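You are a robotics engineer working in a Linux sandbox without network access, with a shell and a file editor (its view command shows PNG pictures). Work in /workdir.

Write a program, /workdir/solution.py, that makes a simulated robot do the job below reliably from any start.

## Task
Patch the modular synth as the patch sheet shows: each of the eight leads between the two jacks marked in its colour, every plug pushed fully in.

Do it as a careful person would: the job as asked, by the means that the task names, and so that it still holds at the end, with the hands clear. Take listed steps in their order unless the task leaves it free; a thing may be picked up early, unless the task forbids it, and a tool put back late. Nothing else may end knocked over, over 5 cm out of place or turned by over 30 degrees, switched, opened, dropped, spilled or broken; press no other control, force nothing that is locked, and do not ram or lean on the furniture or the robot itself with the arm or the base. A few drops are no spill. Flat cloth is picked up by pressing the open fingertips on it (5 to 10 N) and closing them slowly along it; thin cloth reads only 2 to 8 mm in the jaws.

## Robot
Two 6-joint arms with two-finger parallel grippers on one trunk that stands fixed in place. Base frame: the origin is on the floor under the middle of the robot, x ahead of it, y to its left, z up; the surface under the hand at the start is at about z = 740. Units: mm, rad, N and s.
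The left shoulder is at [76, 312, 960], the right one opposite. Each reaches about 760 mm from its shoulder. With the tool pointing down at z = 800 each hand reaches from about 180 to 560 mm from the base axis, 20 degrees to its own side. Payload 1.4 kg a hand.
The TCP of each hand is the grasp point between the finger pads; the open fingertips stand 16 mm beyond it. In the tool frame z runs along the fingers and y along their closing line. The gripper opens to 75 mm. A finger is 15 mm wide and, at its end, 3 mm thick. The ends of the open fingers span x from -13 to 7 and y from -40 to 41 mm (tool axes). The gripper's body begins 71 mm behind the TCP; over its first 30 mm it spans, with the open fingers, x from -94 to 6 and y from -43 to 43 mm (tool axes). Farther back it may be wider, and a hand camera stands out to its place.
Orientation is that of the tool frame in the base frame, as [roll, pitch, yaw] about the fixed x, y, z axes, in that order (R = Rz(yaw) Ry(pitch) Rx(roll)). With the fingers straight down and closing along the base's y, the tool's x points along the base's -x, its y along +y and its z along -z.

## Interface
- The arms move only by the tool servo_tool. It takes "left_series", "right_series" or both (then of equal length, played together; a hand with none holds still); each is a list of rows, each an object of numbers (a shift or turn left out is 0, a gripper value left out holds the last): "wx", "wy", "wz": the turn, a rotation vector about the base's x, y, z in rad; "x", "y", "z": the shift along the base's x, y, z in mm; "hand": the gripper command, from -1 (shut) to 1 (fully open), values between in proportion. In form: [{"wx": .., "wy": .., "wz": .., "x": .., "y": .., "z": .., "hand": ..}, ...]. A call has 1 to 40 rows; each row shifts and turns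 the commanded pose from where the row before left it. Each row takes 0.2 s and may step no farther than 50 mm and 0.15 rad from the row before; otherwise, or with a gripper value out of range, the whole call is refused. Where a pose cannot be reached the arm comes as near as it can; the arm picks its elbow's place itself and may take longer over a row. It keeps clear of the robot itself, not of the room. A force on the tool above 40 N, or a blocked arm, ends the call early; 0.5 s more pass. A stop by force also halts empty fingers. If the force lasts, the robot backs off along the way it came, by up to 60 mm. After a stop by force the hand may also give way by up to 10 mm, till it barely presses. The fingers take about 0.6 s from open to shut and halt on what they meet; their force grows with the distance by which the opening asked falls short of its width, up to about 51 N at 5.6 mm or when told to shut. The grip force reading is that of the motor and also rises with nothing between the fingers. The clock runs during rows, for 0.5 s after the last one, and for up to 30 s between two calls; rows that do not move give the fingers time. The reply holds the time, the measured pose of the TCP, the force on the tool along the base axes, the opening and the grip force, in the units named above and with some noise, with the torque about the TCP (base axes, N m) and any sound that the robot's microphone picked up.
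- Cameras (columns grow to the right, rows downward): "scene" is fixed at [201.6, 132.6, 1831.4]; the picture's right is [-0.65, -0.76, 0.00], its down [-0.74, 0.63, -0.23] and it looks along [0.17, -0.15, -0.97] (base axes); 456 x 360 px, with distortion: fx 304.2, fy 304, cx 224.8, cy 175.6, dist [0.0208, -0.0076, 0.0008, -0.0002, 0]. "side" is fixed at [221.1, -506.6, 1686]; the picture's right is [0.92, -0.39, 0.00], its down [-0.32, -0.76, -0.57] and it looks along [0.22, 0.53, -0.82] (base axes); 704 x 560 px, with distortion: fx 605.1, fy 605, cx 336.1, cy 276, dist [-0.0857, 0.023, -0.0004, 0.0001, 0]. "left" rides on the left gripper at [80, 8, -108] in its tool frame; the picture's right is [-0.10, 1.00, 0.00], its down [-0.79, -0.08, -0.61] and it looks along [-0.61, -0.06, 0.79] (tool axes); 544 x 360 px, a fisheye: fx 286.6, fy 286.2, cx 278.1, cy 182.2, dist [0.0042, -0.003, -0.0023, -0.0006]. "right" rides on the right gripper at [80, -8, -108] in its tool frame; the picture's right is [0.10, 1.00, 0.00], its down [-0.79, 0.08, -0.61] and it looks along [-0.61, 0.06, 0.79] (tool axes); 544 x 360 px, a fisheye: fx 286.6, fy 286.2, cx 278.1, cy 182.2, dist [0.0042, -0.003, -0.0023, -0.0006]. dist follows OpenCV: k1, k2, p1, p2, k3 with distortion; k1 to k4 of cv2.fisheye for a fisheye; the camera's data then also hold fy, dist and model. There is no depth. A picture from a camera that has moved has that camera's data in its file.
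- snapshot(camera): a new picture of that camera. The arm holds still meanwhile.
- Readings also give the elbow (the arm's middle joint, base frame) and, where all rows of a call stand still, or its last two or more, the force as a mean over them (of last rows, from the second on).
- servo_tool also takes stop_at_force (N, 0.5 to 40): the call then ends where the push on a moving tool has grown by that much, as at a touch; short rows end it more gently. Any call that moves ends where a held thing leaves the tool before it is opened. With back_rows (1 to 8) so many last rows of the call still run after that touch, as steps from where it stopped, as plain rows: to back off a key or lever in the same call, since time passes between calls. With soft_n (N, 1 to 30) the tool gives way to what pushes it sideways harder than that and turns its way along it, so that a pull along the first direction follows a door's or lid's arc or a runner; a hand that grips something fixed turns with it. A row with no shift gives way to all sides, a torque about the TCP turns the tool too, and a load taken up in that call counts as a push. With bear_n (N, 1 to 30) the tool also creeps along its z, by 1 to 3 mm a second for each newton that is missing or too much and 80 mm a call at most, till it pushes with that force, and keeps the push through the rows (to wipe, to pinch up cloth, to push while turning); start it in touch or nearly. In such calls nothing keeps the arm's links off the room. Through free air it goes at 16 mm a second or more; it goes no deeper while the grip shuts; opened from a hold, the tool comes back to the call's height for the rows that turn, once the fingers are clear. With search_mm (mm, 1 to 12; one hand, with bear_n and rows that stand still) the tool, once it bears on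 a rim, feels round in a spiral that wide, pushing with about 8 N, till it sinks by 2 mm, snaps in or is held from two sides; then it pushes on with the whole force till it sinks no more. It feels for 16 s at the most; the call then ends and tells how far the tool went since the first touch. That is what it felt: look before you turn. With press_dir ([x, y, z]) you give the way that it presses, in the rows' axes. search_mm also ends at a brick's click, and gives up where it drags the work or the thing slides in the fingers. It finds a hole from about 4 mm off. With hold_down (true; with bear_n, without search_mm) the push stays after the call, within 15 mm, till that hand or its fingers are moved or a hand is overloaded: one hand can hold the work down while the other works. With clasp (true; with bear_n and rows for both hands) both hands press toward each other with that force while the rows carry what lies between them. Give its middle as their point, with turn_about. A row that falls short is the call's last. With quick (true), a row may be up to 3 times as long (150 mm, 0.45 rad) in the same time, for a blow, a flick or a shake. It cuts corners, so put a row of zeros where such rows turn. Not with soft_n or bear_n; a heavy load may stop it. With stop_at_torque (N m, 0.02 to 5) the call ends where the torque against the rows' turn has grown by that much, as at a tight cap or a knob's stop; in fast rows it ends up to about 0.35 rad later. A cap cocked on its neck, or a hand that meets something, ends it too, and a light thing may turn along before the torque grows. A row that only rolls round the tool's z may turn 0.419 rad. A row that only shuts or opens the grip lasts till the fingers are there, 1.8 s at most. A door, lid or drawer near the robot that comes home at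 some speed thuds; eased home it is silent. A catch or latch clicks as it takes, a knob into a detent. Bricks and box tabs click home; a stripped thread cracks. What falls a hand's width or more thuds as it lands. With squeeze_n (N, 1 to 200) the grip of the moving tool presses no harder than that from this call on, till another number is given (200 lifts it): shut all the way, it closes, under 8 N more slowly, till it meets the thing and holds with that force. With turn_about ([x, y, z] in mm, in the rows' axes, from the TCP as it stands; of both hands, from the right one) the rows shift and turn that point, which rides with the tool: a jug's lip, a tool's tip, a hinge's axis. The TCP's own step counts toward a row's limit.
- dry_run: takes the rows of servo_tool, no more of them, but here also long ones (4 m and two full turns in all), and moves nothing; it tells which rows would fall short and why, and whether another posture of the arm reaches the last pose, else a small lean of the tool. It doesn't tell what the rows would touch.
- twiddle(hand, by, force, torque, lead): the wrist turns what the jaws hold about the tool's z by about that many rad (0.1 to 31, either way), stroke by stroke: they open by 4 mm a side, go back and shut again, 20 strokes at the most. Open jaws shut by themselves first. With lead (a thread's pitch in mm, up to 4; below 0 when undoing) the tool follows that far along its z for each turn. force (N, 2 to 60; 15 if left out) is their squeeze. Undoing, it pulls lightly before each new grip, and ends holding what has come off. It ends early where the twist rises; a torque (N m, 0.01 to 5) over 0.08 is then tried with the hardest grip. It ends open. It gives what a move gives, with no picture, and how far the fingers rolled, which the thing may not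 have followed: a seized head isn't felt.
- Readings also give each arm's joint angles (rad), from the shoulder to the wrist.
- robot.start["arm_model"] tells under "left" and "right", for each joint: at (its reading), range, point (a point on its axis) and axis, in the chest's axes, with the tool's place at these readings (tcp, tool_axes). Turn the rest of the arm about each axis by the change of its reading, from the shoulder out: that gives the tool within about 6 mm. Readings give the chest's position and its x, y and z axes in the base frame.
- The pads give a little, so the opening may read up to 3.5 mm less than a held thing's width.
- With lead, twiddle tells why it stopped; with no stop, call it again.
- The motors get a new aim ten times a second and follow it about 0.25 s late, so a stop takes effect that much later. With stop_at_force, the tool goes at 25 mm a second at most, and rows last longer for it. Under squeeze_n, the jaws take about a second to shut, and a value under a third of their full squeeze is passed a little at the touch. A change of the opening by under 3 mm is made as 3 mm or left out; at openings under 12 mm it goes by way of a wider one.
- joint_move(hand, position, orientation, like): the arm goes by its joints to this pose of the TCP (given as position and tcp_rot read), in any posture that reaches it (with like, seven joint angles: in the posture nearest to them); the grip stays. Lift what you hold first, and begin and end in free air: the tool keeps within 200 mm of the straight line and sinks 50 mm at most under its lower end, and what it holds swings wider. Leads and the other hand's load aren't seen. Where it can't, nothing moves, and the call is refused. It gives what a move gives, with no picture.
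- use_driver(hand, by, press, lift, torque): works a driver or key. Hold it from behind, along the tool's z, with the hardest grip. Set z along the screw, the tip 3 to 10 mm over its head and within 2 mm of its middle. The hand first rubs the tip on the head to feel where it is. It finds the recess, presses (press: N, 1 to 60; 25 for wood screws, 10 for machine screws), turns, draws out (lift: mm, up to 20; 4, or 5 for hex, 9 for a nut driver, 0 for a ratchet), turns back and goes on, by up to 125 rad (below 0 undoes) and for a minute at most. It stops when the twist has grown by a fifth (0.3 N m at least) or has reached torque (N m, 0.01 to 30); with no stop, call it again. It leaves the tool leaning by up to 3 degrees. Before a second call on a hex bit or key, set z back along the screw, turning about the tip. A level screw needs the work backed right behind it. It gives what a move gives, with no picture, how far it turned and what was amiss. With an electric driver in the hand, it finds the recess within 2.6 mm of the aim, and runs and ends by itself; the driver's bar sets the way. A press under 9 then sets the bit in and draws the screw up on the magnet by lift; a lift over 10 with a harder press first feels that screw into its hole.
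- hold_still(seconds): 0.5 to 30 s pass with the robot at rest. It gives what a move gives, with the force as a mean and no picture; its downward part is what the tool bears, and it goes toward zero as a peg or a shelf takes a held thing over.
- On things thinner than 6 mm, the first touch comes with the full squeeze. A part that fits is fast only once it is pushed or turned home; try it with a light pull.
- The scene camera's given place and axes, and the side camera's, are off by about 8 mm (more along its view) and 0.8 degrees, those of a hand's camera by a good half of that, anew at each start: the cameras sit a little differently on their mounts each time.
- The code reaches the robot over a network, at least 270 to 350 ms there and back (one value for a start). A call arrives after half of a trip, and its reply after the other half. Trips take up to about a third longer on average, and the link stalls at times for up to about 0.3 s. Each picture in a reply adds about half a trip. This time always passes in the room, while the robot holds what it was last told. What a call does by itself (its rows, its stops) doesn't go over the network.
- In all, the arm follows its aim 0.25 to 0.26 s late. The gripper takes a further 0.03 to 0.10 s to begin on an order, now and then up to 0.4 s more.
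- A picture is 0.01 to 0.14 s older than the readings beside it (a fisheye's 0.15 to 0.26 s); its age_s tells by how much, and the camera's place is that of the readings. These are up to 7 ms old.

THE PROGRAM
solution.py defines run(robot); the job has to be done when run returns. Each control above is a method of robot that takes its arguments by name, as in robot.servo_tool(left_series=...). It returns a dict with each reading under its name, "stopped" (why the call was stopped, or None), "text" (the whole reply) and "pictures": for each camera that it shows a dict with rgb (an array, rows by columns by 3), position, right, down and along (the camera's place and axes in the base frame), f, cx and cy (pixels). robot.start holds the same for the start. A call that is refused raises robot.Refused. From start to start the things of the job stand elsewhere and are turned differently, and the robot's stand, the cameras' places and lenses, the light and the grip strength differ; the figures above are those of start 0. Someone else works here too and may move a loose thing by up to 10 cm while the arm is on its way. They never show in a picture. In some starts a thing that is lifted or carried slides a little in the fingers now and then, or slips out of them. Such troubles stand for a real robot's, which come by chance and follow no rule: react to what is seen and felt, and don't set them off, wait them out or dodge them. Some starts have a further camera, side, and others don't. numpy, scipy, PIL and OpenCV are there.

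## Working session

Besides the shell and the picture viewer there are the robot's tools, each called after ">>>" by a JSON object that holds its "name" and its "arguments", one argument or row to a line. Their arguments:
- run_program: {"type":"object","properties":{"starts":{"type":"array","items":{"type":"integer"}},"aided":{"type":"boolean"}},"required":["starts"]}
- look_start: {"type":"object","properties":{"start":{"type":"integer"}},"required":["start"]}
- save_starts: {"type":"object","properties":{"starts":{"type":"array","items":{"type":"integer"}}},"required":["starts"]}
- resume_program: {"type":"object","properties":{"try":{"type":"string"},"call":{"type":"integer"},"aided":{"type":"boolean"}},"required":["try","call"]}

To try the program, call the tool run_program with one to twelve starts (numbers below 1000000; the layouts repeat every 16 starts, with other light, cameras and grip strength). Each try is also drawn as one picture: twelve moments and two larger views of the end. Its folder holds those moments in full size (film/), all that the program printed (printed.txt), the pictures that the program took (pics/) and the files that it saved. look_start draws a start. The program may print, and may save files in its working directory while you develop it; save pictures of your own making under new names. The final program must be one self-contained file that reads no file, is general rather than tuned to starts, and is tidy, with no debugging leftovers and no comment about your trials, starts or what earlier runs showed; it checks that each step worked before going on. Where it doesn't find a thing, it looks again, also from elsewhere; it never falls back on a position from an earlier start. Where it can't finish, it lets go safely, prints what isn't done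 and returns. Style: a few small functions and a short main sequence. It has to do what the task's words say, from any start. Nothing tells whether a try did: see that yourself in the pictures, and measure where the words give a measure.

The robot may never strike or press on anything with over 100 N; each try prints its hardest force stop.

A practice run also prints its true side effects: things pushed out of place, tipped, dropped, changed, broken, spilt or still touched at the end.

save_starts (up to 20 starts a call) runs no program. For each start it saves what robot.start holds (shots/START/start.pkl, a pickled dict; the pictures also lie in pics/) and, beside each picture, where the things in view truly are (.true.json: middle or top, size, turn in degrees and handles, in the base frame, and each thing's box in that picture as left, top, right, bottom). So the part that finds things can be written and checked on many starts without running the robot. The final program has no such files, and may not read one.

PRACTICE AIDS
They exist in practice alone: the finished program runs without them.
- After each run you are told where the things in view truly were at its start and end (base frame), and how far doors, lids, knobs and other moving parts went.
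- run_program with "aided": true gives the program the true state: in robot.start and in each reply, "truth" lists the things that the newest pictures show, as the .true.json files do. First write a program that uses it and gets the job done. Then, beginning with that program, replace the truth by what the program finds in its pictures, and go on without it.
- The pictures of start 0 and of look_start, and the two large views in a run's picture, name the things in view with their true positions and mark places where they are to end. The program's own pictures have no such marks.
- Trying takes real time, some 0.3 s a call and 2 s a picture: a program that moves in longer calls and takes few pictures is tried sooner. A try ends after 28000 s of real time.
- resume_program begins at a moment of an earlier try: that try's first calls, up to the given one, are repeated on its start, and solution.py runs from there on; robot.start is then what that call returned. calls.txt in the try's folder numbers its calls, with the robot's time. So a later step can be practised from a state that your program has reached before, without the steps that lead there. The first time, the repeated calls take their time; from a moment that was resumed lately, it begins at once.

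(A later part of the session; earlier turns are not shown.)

View /workdir/v/b.png

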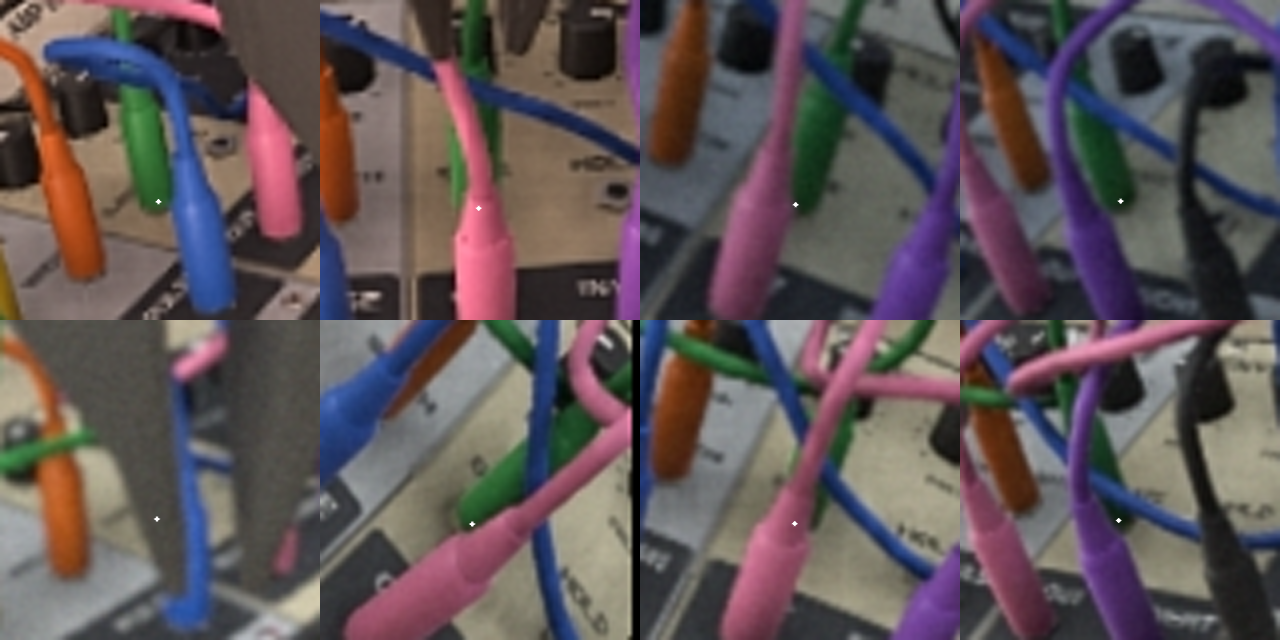

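```bash
cd /workdir; wc -l src/*; ls dev; cat src/a_geom.py src/b_view.py
```

```text
  121 src/a_geom.py
  100 src/b_view.py
  174 src/c_panel.py
  165 src/d_plugs.py
  303 src/e_arm.py
  203 src/f_survey.py
  281 src/g_take.py
  213 src/h_plug_in.py
  121 src/y_main.py
 1681 total
D15.pkl
P15.pkl
S5.pkl
S5b.pkl
TF.pkl
V15.pkl
base.py
cam.py
e10.py
e11.py
e12.py
e13.py
e2.py
e3.py
e4.py
e5.py
e6.py
e7.py
e8.py
e9.py
ed.py
fin.py
hook.py
ins.py
kin.py
lib.py
mk.sh
mont.py
n.sh
off.pk
p1.py
p2.py
p3.py
p4.py
p5.py
panel.png
plot.py
pv.py
s.sh
seg.sh
t1.py
t10.py
t11.py
t12.py
t13.py
t14.py
t15.py
t16.py
t17.py
t18.py
t19.py
t2.py
t20.py
t21.py
t22.py
t23.py
t24.py
t25.py
t26.py
t27.py
t3.py
t30.py
t31.py
t32.py
t4.py
t40.py
t41.py
t42.py
t43.py
t44.py
t45.py
t46.py
t47.py
t48.py
t49.py
t5.py
t50.py
t51.py
t52.py
t53.py
t54.py
t55.py
t56.py
t57.py
t58.py
t59.py
t6.py
t60.py
t61.py
t62.py
t63.py
t64.py
t65.py
t66.py
t67.py
t68.py
t69.py
t7.py
t70.py
t71.py
t72.py
t73.py
t74.py
t75.py
t76.py
t77.py
t78.py
t79.py
t8.py
t80.py
t9.py
trk.py
util.py
x0.py
x1.py
from collections import namedtuple

import cv2
import numpy as np
from scipy.ndimage import median_filter
from scipy.optimize import least_squares
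from scipy.spatial.transform import Rotation

SIDE = {'left': 1.0, 'right': -1.0}
OTHER = {'left': 'right', 'right': 'left'}
UP = np.array([0.0, 0.0, 1.0])
TABLE = 740.0
PANEL = 792.5
RNG = np.random.default_rng(0)


# ---------------------------------------------------------------- geometry

def norm(v):
    return np.linalg.norm(v, axis=-1)


def unit(v):
    v = np.asarray(v, float)
    return v / np.maximum(norm(v), 1e-12)[..., None]


def turn(w):
    return Rotation.from_rotvec(w).as_matrix()


def rotvec(R):
    return Rotation.from_matrix(R).as_rotvec()


def about(axis, angle):
    angle = np.asarray(angle, float)
    R = np.zeros(angle.shape + (3, 3))
    i, j = (axis + 1) % 3, (axis + 2) % 3
    R[..., axis, axis] = 1
    R[..., i, i] = R[..., j, j] = np.cos(angle)
    R[..., j, i] = np.sin(angle)
    R[..., i, j] = -np.sin(angle)
    return R


def heading(angle):
    return np.stack([np.cos(angle), np.sin(angle), 0 * np.asarray(angle)], -1)


def grid(*axes):
    return [a.ravel() for a in np.meshgrid(*axes, indexing='ij')]


def maximise(score, spread, rounds=7, count=300):
    """Cross-entropy search around zero; score takes one candidate in each row."""
    spread = np.asarray(spread, float)
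    mean, cov = np.zeros(len(spread)), np.diag(spread ** 2)
    best = mean
    for i in range(rounds):
        x = np.vstack([best, RNG.multivariate_normal(mean, cov, count * (3 if i == 0 else 1))])
        value = score(x)
        top = np.argsort(-value)[:count // 10]
        best, mean = x[top[0]], x[top].mean(0)
        cov = 1.2 * np.cov(x[top].T) + np.diag(spread ** 2) * 1e-4
    return best, value[top[0]]


# ---------------------------------------------------------------- arm model

DOWN = np.diag([-1.0, 1.0, -1.0])
WRIST_TO_TCP = np.array([44.0, 0.0, 166.3])
Q_LOW = np.array([-2.583, -1.535, 0.035, -1.535, 0.035, -2.059])
Q_HIGH = np.array([3.019, 2.059, 3.054, 1.535, 3.106, 2.059])


def leaning(azimuth, lean, roll=0.0):
    """Tool axes for fingers that lean toward an azimuth, the camera underneath."""
    return about(2, azimuth) @ about(0, roll) @ about(1, -np.asarray(lean)) @ DOWN


def forward(hand, q):
    """TCP, tool axes and the places of shoulder, elbow and both wrist joints."""
    s = SIDE[hand]
    R1 = about(2, -s * q[..., 0])
    R2 = R1 @ about(1, q[..., 1])
    R3 = R2 @ about(1, q[..., 2] - np.pi / 2)
    R4 = R3 @ about(1, q[..., 3] - np.pi / 2)
    R = R4 @ about(0, s * (q[..., 4] - np.pi / 2)) @ about(2, s * q[..., 5]) @ DOWN
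    shoulder = np.array([60, 300 * s, 960.1]) + R1 @ [20, 0, 0]
    elbow = shoulder + R2 @ [0, 0, 264]
    pitch = elbow + R3 @ [245, 0, 60]
    wrist = pitch + R4 @ [0, 0, -74]
    return wrist + R @ WRIST_TO_TCP, R, np.stack([shoulder, elbow, pitch, wrist], -2)


def inverse(hand, p, R):
    """Joint angles for a tool pose, and the room left to the nearest limit (rad)."""
    s = SIDE[hand]
    w = p - R @ WRIST_TO_TCP - [60, 300 * s, 960.1]
    azimuth = np.arctan2(w[..., 1], w[..., 0])
    M = about(2, -azimuth) @ R @ DOWN
    pitch = np.arctan2(M[..., 0, 2], M[..., 2, 2])
    yaw = -np.arcsin(np.clip(M[..., 1, 2], -1, 1))
    roll = np.arctan2(M[..., 1, 0], M[..., 1, 1])
    r = np.hypot(w[..., 0], w[..., 1]) - 20 + 74 * np.sin(pitch)
    z = w[..., 2] + 74 * np.cos(pitch)
    span, forearm = np.hypot(r, z), np.hypot(245, 60)
    upper = np.arctan2(r, z) - np.arccos(np.clip((span ** 2 + 264 ** 2 - forearm ** 2) / (528 * span), -1, 1))
    lower = np.arctan2(60, 245) - np.arctan2(z - 264 * np.cos(upper), r - 264 * np.sin(upper))
    q = np.stack([-s * azimuth, upper, lower - upper + np.pi / 2, pitch - lower + np.pi / 2,
                  s * yaw + np.pi / 2, s * roll], -1)
    return q, np.minimum(np.minimum(q - Q_LOW, Q_HIGH - q).min(-1), (264 + forearm - span) / 100)


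def jacobian(hand, q, point):
    """Motion (mm, rad) of a point that rides on the tool, for each joint."""
    p, R, _ = forward(hand, q)
    ps, Rs, _ = forward(hand, q + 1e-5 * np.eye(6))
    return np.c_[ps + Rs @ (R.T @ (point - p)) - point, rotvec(Rs @ R.T)].T / 1e-5


# ---------------------------------------------------------------- pictures

def sample(image, uv):
    """Bilinear values at pixel positions of any shape; zero outside the image."""
    flat = np.asarray(uv, np.float32).reshape(-1, 2)
    padded = np.zeros((-(-len(flat) // 512) * 512, 2), np.float32)
    padded[:len(flat)] = flat
    values = cv2.remap(image, padded.reshape(-1, 512, 2), None, cv2.INTER_LINEAR)
    return values.reshape((-1,) + image.shape[2:])[:len(flat)].reshape(uv.shape[:-1] + image.shape[2:])


class View:
    """A fisheye picture with the camera's place t and axes R."""

    def __init__(self, picture, t, R):
        self.picture, self.rgb = picture, picture['rgb'].astype(np.float32)
        self.focal = np.array([picture['f'], picture['fy']])
        self.centre = np.array([picture['cx'], picture['cy']])
        self.dist = np.r_[picture['dist'][::-1], 1.0]
        self.grey = np.log(self.rgb.mean(2) + 20)
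        self.clear = np.ones(self.grey.shape, np.float32)
        self.t, self.R, self.met = t, R, 0

    def pixel(self, X):
        r = np.hypot(X[..., 0], X[..., 1]) + 1e-9
        angle = np.arctan2(r, X[..., 2])
        return self.centre + self.focal * X[..., :2] * (angle * np.polyval(self.dist, angle ** 2) / r)[..., None]

    def project(self, X):
        return self.pixel((X - self.t) @ self.R)

    def ray(self, uv):
        xy = (np.asarray(uv, float) - self.centre) / self.focal
        r = norm(xy) + 1e-9
        angle = r
        for _ in range(6):
            angle = r / np.polyval(self.dist, angle ** 2)
        return np.concatenate([xy * (np.sin(angle) / r)[..., None], np.cos(angle)[..., None]], -1) @ self.R.T

    def at_height(self, uv, z):
        ray = self.ray(uv)
        return self.t + ray * ((z - self.t[2]) / ray[..., 2])[..., None]


def fit_regions(view, X, tone, pivot, shift, lean):
    """Camera pose in which the points X best show their light (1) or dark (-1) tone."""
    image = np.dstack([cv2.GaussianBlur(view.grey, (0, 0), 1.2), view.clear])
    spread = np.array([lean] * 3 + [shift] * 3)

    def poses(x):
        D = turn(x[..., :3])
        return pivot + D @ (view.t - pivot) + x[..., 3:], D @ view.R

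    def score(x):
        t, R = poses(x)
        values = sample(image, view.pixel((X - t[:, None]) @ R))
        return correlation(values[..., 0], tone, values[..., 1] > 0.99) - 0.004 * ((x / spread) ** 2).sum(1)

    best, value = maximise(score, spread)
    view.t, view.R = poses(best)
    return value


def correlation(values, tone, seen):
    count = np.maximum(seen.sum(-1, keepdims=True), 1)
    a = (values - (values * seen).sum(-1, keepdims=True) / count) * seen
    b = (tone - (tone * seen).sum(-1, keepdims=True) / count) * seen
    return (a * b).sum(-1) / np.sqrt((a * a).sum(-1) * (b * b).sum(-1) + 1e-6) * np.minimum(count[..., 0] / 90, 1)


def fit_edges(view, X, along, lighter, shift, lean, reaches):
    """Refines the camera pose on known edges; tells which edge points are met, and which are in sight."""
    smooth = cv2.GaussianBlur(view.rgb.mean(2), (0, 0), 0.7)
    slope = np.dstack([cv2.Sobel(smooth, -1, 1, 0), cv2.Sobel(smooth, -1, 0, 1)]) / 8
    t0, R0 = view.t, view.R
    prior = np.diag([1 / lean ** 2] * 3 + [1 / shift ** 2] * 3)
    for reach in reaches:
        uv = view.project(X)
        normal = unit((view.project(X + along) - uv)[:, ::-1] * [1, -1])
        normal *= np.sign(((view.project(X + lighter) - uv) * normal).sum(1))[:, None]
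        steps = np.arange(-reach - 1, reach + 1.1, 0.5)
        rise = (sample(slope, uv[:, None] + steps[:, None] * normal[:, None]) * normal[:, None]).sum(2)
        peak = rise[:, 1:-1].argmax(1) + 1
        a, b, c = (rise[np.arange(len(X)), peak + k] for k in (-1, 0, 1))
        goal = uv + normal * (steps[peak] + 0.25 * (a - c) / np.minimum(a - 2 * b + c, -1e-6))[:, None]
        seen = sample(view.clear, uv) > 0.99
        found = seen & (b > 0.04 * (sample(smooth, goal) + 20)) & (b >= a) & (b >= c)
        for _ in range(4):
            Y = (X - view.t) @ view.R
            uv = view.pixel(Y)
            miss = ((goal - uv) * normal).sum(1)
            D = np.stack([((view.pixel(Y + 0.01 * e) - uv) * normal).sum(1) * 100 for e in np.eye(3)], 1)
            J = np.c_[np.cross(D, Y), -D @ view.R.T]
            weight = 4 * found / (1 + (4 * miss / reach) ** 2) ** 2
            step = np.linalg.solve(J.T @ (J * weight[:, None]) + prior,
                                   J.T @ (weight * miss) + prior @ np.r_[rotvec(view.R.T @ R0), t0 - view.t])
            view.t, view.R = view.t + step[3:], view.R @ turn(step[:3])
    return found & (np.abs(miss) < 0.8), seen
```

```bash
cd /workdir; cat src/c_panel.py
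```

```text
# ---------------------------------------------------------------- the hand in its own camera

def nominal_mount(hand):
    s = SIDE[hand]
    R = np.array([[-0.0976 * s, -0.787, -0.6092], [0.9952, -0.0772 * s, -0.0597 * s], [0, -0.612, 0.7908]])
    return np.array([80, 8 * s, -108.0]), Rotation.from_matrix(R).as_matrix()


def fit_mount(hand, pictures):
    """The camera's true place on the gripper, from the outline of the open fingers."""
    z = np.arange(14, -31, -2.0)
    outer = np.interp(-z, [-14, -10, -5, 0, 10, 20, 30], [40.1, 40.8, 41.7, 42.4, 44.4, 48.2, 52.45])
    back = np.interp(-z, [-14, -10, 0, 30], [-7, -11, -18.9, -36.9])
    edges = []
    for s in (1, -1):
        for line, lighter in ((np.c_[7 + 0 * z, s * outer, z], s), (np.c_[back, s * 37.5 + 0 * z, z], -s)):
            edges += [(*p, *a, 0, lighter, 0) for p, a in zip(line, unit(np.gradient(line, axis=0)))]
        edges += [(x, s * 37.5, 16, 1, 0, 0, 0, -s, 0.5) for x in (-3, 0, 3)]
        edges += [(7, s * 38.6, 16, 0, 1, 0, 0, 0, 1)] * 4
    X, along, lighter = np.split(np.array(edges), 3, axis=1)
    view = View(dict(pictures[0], rgb=np.max([p['rgb'] for p in pictures], axis=0)), *nominal_mount(hand))
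    fit_regions(view, np.r_[X + 2 * lighter, X + 5 * lighter, X - 1.2 * lighter],
                np.repeat([1, 1, -1], len(X)), view.t, 7, 0.01)
    met, seen = fit_edges(view, X, along, lighter, 10, 0.01, (4, 3, 2, 2))
    return (view.t, view.R) if met.sum() > 0.6 * seen.sum() else None


def gripper_mask(view, opening):
    """Marks the pixels that the fingers and the gripper's body hide; the view is in tool axes."""
    clear = np.zeros(view.grey.shape, np.float32)
    clear[3:300, 3:-3] = 1
    for s in (1, -1):
        outline = [(7, 16, 3), (-5, 16, 2), (7, 0, 6), (7, -20, 12), (-31, -20, 8), (7, -40, 23), (7, -62, 30),
                   (-60, -50, 20)]
        corners = np.array([(x, s * (opening / 2 + y), z) for x, z, thick in outline for y in (0, thick)])
        cv2.fillConvexPoly(clear, cv2.convexHull(view.project(corners).astype(np.int32)), 0)
    cv2.fillConvexPoly(clear, cv2.convexHull(view.project(np.array(
        [(x, y, z) for x in (8, -60) for y in (-55, 55) for z in (-58, -80)])).astype(np.int32)), 0)
    return cv2.erode(clear, np.ones((3, 3)))


# ---------------------------------------------------------------- the synth's panel

MODULE = 55.0
ROWS = (-44.6, -10.5)
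DARK_MODULES = (1, 4)
NUT = 2.0


def module_tone(y):
    return np.where(np.isin((3 * MODULE - y) // MODULE, DARK_MODULES), -1.0, 1.0)


def panel_regions():
    """Points of the panel and of its black front wall, with their tone."""
    x, y = grid([-59, -51, -38, -33, -23, -18, -3, 6, 15, 51, 59], (np.arange(48) - 23.5) * MODULE / 8)
    tone = module_tone(y) * np.where((x > -54) & (x < -28), -1, 1)
    wall_y, wall_z = grid(np.arange(-154, 155, 14.0), [-4, -14, -30])
    return (np.r_[np.c_[x, y, 0 * x], np.c_[0 * wall_y - 65, wall_y, wall_z]], np.r_[tone, -np.ones(len(wall_y))])


def panel_edges():
    """Points on the panel's edges, each with the edge's direction and its lighter side."""
    edges = []
    for y in np.add.outer((np.arange(6) - 2.5) * MODULE, np.arange(-21, 22, 6)).ravel():
        tone = module_tone(y)
        edges += [(-27.5, y, 0, 0, 1, 0, tone, 0, 0), (-54.7, y, 0, 0, 1, 0, -tone, 0, 0)]
        if tone > 0:
            edges.append((-63.05, y, 0, 0, 1, 0, 1, 0, 0))
    for y in MODULE * np.array([-3, -2, -1, 1, 2, 3]):
        lighter = np.sign(module_tone(y + 1) - module_tone(y - 1)) if abs(y) < 150 else -np.sign(y)
        edges += [(x, y, 0, 1, 0, 0, 0, lighter, 0) for x in np.r_[-61, -58, -23:61:5]]
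    return np.split(np.array(edges, float), 3, axis=1)


def search_panel(view, xs, height, slope, scale):
    """Rough place and axes of the panel, or of its drawing, wherever it is in the picture."""
    X, tone = panel_regions()
    X, tone = scale * X[X[:, 2] == 0][::5], tone[X[:, 2] == 0][::5]
    image = np.dstack([cv2.GaussianBlur(view.grey, (0, 0), 2), view.clear])
    places = np.stack(grid(xs, np.arange(-330, 331, 9.0), [height]), 1)
    found = []
    for yaw in np.radians(np.arange(-30, 31, 4)):
        axes = about(2, yaw) @ about(1, -slope)
        values = sample(image, view.project(places[:, None] + X @ axes.T))
        likeness = correlation(values[..., 0], tone, values[..., 1] > 0.99)
        found.append((likeness.max(), places[likeness.argmax()], axes))
    return max(found, key=lambda f: f[0])[1:]


def register(view, frame, shift, lean, scale=1.0):
    """Moves the view's camera to where the panel in that frame says it is; tells whether that worked.

    The edges are fitted from one beginning after another, till most of them are met."""
    place, axes = frame
    t0, R0 = view.t, view.R
    X, tone = panel_regions()
    used = (X[:, 2] == 0) | (scale == 1)
    points, along, lighter = panel_edges()
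    edges = place + scale * points @ axes.T, along @ axes.T, lighter @ axes.T
    fit_regions(view, place + scale * X[used] @ axes.T, tone[used], view.t + 130 * view.R[:, 2], shift, lean)
    starts = [(view.t, view.R, ()), (t0, R0, (14, 10)), (t0 + 5 * UP, R0, ())]
    starts += [(t0 + RNG.normal(0, 3, 3), R0 @ turn(RNG.normal(0, 0.02, 3)), (10,)) for _ in range(20)]
    best = -np.inf, 0, 0, t0, R0
    for i, (view.t, view.R, wider) in enumerate(starts):
        met, seen = map(np.sum, fit_edges(view, *edges, shift, lean, (*wider, 6, 4, 3, 2, 2)))
        best = max(best, (met - norm(view.t - t0), met, seen, view.t, view.R), key=lambda fit: fit[0])
        if i > 0 and (best[1] > 0.68 * best[2] or best[2] < 70):
            break
    _, view.met, seen, view.t, view.R = best
    if view.met < max(70, 0.4 * seen, min(7 * norm(view.t - t0), 120)):
        view.t, view.R, view.met = t0, R0, 0
    return view.met > 0


def locate_panel(view, xs, height, slope=0.0, scale=1.0):
    """The frame of the panel, or of its drawing, as this view's camera sees it; None if it doesn't."""
    place, axes = search_panel(view, xs, height, slope, scale)
    t0, R0 = view.t, view.R
    register(view, (place, axes), 12, 0.05, scale)
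    back, t = R0 @ view.R.T, view.t
    view.t, view.R = t0, R0
    return (t0 + back @ (place - t), back @ axes) if view.met > 120 else None


def jack_place(jack):
    row, column = jack
    return np.array([ROWS[row], (5.5 - column) * MODULE / 2, NUT])


# ---------------------------------------------------------------- colours and the patch sheet

CHROMA = {'red': (1.0, 0.55), 'orange': (0.52, 0.82), 'yellow': (0.05, 1.1), 'green': (-0.74, 0.14),
          'blue': (-0.42, -0.72), 'purple': (0.34, -0.52), 'pink': (0.46, -0.04)}
COLOURS = (*CHROMA, 'black')
SHEET_SLOPE, SHEET_SCALE = np.radians(60), 1.195


def chroma(rgb):
    r, g, b = np.moveaxis(np.log(rgb + 12), -1, 0)
    return np.stack([r - g, (r + g) / 2 - b], -1)


def likeness_to(colour, tint):
    """0 for no trace of the colour, 1 for its full strength."""
    aim = np.array(CHROMA[colour])
    along = tint @ unit(aim)
    across = np.abs(tint @ unit([aim[1], -aim[0]]))
    return along / norm(aim) * np.clip(2 - across / (0.07 + 0.16 * np.abs(along)), 0, 1)


def read_sheet(view, frame):
    """The two jacks of each colour, as (row, column); None unless every mark is plain to see."""
    place, axes = frame
    jacks = [(row, column) for row in (0, 1) for column in range(12)]
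    ring = heading(np.arange(12) * np.pi / 6)
    dots = SHEET_SCALE * np.array([jack_place(j) * [1, 1, 0] for j in jacks])[:, None]
    inner, middle, outer = (view.project(place + (dots + r * ring) @ axes.T) for r in (2.0, 3.8, 7.6))
    if sample(view.clear, outer).min() < 0.5:
        return None
    rim = np.median(sample(view.rgb, outer), 1)
    white = np.median(chroma(rim[np.argsort(-rim.sum(1))[:12]]), 0)
    tint = chroma(sample(view.rgb, inner).mean(1)) - white
    marks = {colour: likeness_to(colour, tint) for colour in CHROMA}
    marks['black'] = (np.median(sample(view.grey, outer), 1) - sample(view.grey, middle).mean(1)) * (norm(tint) < 0.3)
    patch = {}
    for colour, strength in marks.items():
        order = np.argsort(-strength)
        if strength[order[1]] < max(0.25, 1.4 * strength[order[2]]):
            return None
        patch[colour] = sorted(jacks[i] for i in order[:2])
    return patch if len({j for pair in patch.values() for j in pair}) == 2 * len(COLOURS) else None
```

```bash
cd /workdir; cat src/d_plugs.py
```

```text
# ---------------------------------------------------------------- plugs in pictures

PIN = 14.0
MIDDLE = 24.0
UNKNOWN = 0.3
SYNTH_SHARES = {'black': [(-182, 182)], 'orange': [(-180, -166), (166, 180)]}
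Plug = namedtuple('Plug', 'middle axis score')


def covered(view, X):
    """Marks the pixels of a solid that these points fill."""
    mask = np.zeros_like(view.clear)
    uv = view.project(X).astype(int)
    uv = uv[(uv >= 0).all(1) & (uv < mask.shape[::-1]).all(1)]
    mask[uv[:, 1], uv[:, 0]] = 1
    return cv2.morphologyEx(mask, cv2.MORPH_CLOSE, np.ones((13, 13)))


def colour_strength(view, colour):
    """How much each pixel looks like that colour, from 0 to 1."""
    rgb = cv2.GaussianBlur(view.rgb, (0, 0), 0.6)
    if colour != 'black':
        return np.clip(1.4 * likeness_to(colour, chroma(rgb) - view.white) - 0.25, 0, 1)
    light = rgb.mean(2)
    around = cv2.morphologyEx(light, cv2.MORPH_CLOSE, np.ones((27, 27)))
    return np.clip((0.85 - light / (around + 1)) / 0.45, 0, 1) * (norm(chroma(rgb) - view.white) < 0.25)


def colour_map(bench, view, colour):
    """How much each pixel looks like a loose part of that lead; zero where the background could not tell."""
    like = colour_strength(view, colour)
    broad = cv2.dilate(cv2.erode(np.float32(like > 0.3), np.ones((27, 27))), np.ones((61, 61)))
    known = view.clear * (1 - broad)
    alike = [((-67, a, -51), (67, b, 3)) for a, b in SYNTH_SHARES.get(colour, [])]
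    alike += [(jack_place(j) - [6, 6, 0], jack_place(j) + [6, 6, 30]) for j in bench.filled_jacks(colour)]
    for low, high in alike:
        known *= 1 - covered(view, bench.place(np.stack(grid(*np.linspace(low, high, 60).T), 1)))
    return ((like - UNKNOWN) * known).astype(np.float32)


def plug_pattern():
    """Points around a plug's outline: length from the tip, offset to the side, weight, shift with the view."""
    parts = [([16, 20, 24, 28, 32], [-3.6, 3.6], 0.8, 0), ([15.2], [-3, 0, 3], 0.3, 1), ([39, 44, 50], [0], 0.3, 0),
             ([16, 20, 24, 28, 32], [-6.5, 6.5], -0.6, 0), ([12.6], [-3.2, 3.2], -0.3, 1),
             ([4, 9], [0], -0.2, 1), ([40, 45], [-5.2, 5.2], -0.3, -1)]
    return np.array([(s, t, w / len(ss) / len(ts), k) for ss, ts, w, k in parts for s in ss for t in ts]).T / [
        [1], [1], [1.4], [1]]


PATTERN = plug_pattern()


def plug_score(sights, middle, axis):
    """How well plugs with these middles and axes (toward the tip) fit the (view, colour map) pairs; at most 1."""
    length, aside, weight, shift = PATTERN
    total = 0
    for view, image in sights:
        ray = unit(middle - view.t)
        across = np.cross(axis, ray)
        bulge = 4 * np.abs((axis * ray).sum(-1)) / np.maximum(norm(across), 0.3)
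        ahead = MIDDLE - length + shift * bulge[..., None]
        X = middle[..., None, :] + ahead[..., None] * axis[..., None, :] + aside[:, None] * unit(across)[..., None, :]
        total = total + sample(image, view.project(X)) @ weight
    return total / len(sights)


def refine_plug(sights, middle, axis, shift=2.0, lean=0.15):
    """The best fit near a guess. One view leaves the plug's distance and its lean toward the camera as they are."""
    ray = unit(middle - sights[0][0].t)
    along = np.outer(ray, ray)
    free, swing = (np.eye(3), np.eye(3)) if len(sights) > 1 else (np.eye(3) - along, along)

    def plugs(x):
        return middle + x[..., :3] @ free, turn(x[..., 3:] @ swing) @ axis

    def score(x):
        middles, axes = plugs(x)
        sunk = TABLE + 1 - middles[:, 2] - np.minimum(MIDDLE * axes[:, 2], -10 * axes[:, 2] - 3)
        doubt = 0.02 * np.maximum(sunk, 0) if len(sights) > 1 else 0.015 * (1 - axes @ axis) / lean ** 2
        return plug_score(sights, middles, axes) - doubt

    best, value = maximise(score, [shift] * 3 + [lean] * 3, 8, 150)
    return Plug(*plugs(best), value)


def laid_flat(plug, view):
    """The plug that lies flat on the table and looks the same in this view."""
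    ends = view.at_height(view.project(plug.middle + np.outer([0, 10], plug.axis)), TABLE + 4.5)
    return Plug(ends[0], unit(ends[1] - ends[0]), plug.score)


def find_plugs(sights, allowed):
    """The plugs that these sights show, the best first. With one sight they are taken to lie on the table."""
    view, image = sights[0]
    heights, slopes = ([4.5], [0]) if len(sights) == 1 else (np.arange(3, 78, 4), [0, 22, 45, 68, 88])
    rows, columns = np.nonzero(cv2.blur(image, (3, 3)) > 0.2)
    middles = np.concatenate([view.at_height(np.c_[columns, rows], TABLE + z) for z in heights])
    middles = middles[allowed(middles)]
    if len(middles) == 0:
        return []
    thick = sum(sample(cv2.GaussianBlur(m, (0, 0), 2.5) - cv2.GaussianBlur(m, (0, 0), 9), v.project(middles))
                for v, m in sights)
    middles = middles[np.argsort(-thick)[:8000]]
    middles = middles[np.sort(np.unique(middles // 2.5, axis=0, return_index=True)[1])[:800]]
    axes = np.concatenate([np.cos(s) * heading(np.linspace(0, 2 * np.pi, int(1 + 24 * np.cos(s)), False))
                           - np.sin(s) * UP for s in np.radians(slopes)])
    scores = np.stack([plug_score(sights, middles, axis + 0 * middles) for axis in axes], 1)
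    fits, plugs = [], []
    for _ in range(6):
        i, j = np.unravel_index(scores.argmax(), scores.shape)
        fits.append(refine_plug(sights, middles[i], axes[j]))
        scores[norm(middles - fits[-1].middle) < 8] = scores[i] = -1
    for fit in sorted(fits, key=lambda plug: -plug.score):
        pixels = [view.project(plug.middle + np.outer(np.arange(-22, 15, 4), plug.axis)) for plug in plugs]
        apart = 7 * view.focal[0] / norm(fit.middle - view.t)
        if fit.score > 0.5 and all(norm(line - view.project(fit.middle)).min() > apart for line in pixels):
            flat = len(sights) == 1 or (fit.middle[2] < TABLE + 8 and abs(fit.axis[2]) < 0.17)
            plugs.append(laid_flat(fit, view) if flat else fit)
    return plugs[:2]


def held_tips(views, mount, tip, axis):
    """The likely tips of a held plug in tool axes, with their contrast, from the outline that these views share."""
    camera = View(views[0].picture, *mount)
    image = np.log(np.max([view.rgb.min(2) for view in views], axis=0) + 20)
    outline = [(13.3, y, -1, 0) for y in (-3.6, -3, -2.4, 2.4, 3, 3.6)] + [(0, 0, -1, 0)] * 2
    outline += [(s, k * 1.7, 0, k) for s in (3, 6, 9, 12) for k in (-1, 1)] + [(14.3, k * 4.4, 0, k) for k in (-1, 1)]
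    X, outward = np.moveaxis(np.reshape(outline, (-1, 2, 2)) @ [-axis, [0, 1, 0]], 1, 0)
    along, aside = grid(np.arange(-9, 16, 0.1), np.arange(-1.5, 1.5, 0.1))
    tips = tip * [1, 0, 1] + np.outer(along, axis) + np.outer(aside, [0, 1, 0])
    contrast = sum(k * sample(image, camera.project(tips[:, None] + X + k * d * outward))
                   for k in (1, -1) for d in (0.3, 0.7)).mean(1) / 2
    least = max(0.12, contrast.max() - 0.13)
    while contrast.max() > least:
        best = contrast.argmax()
        yield tips[best], contrast[best]
        contrast[np.abs(along - along[best]) < 2.5] = 0


def held_plug(views, poses, tip, axis, ray, doubt):
    """The tip and axis of a held plug in tool axes, and how clearly these views from the side show its pin.

    The tip lies on the ray, and the axis is off by about doubt. Each view but the first has a tool pose, and is
    compared with those before it."""
    depth, swing = grid(np.arange(-10, 10, 0.25), np.radians(np.arange(-27, 28, 1.5)))
    tips, axes = tip + np.outer(depth, ray), about(1, swing) @ axis
    length, aside = grid([1, 3, 5, 7, 9, 11], [-2.7, -1, 1, 2.7])
    images = [view.rgb / view.rgb.mean() for view in views]
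    total = -0.01 * ((swing / doubt) ** 2 + (depth / min(40 * doubt, 5)) ** 2)
    for i, (view, (p, R)) in enumerate(zip(views[1:], poses), 1):
        window = np.ix_(*[np.clip(np.arange(-60, 60) + int(c), 0, size - 1)
                          for c, size in zip(view.project(p + R @ tip)[::-1], view.grey.shape)])
        change = np.min([np.abs(images[i] - np.median(images[i][window] / (earlier[window] + 1e-3)) * earlier).mean(2)
                         for earlier in images[:i]], axis=0)
        change = np.minimum(change / 0.25, 1) - 0.4
        for finger in np.swapaxes(finger_points(9)[:70].reshape(-1, 2, 5, 3), 0, 1):
            hull = cv2.convexHull(view.project(carried(p, R, finger.reshape(-1, 3))).round().astype(np.int32))
            cv2.polylines(cv2.fillConvexPoly(change, hull, 0), [hull], True, 0, 2)
        ends, ways = p + tips @ R.T, axes @ R.T
        across = unit(np.cross(ways, ends - view.t))
        X = ends[:, None] - length[:, None] * ways[:, None] + aside[:, None] * across[:, None]
        total = total + sample(change, view.project(X)) @ np.sign(2 - np.abs(aside)) / 12 / len(poses)
    best = total.argmax()
    return tips[best], axes[best], total[best]
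```

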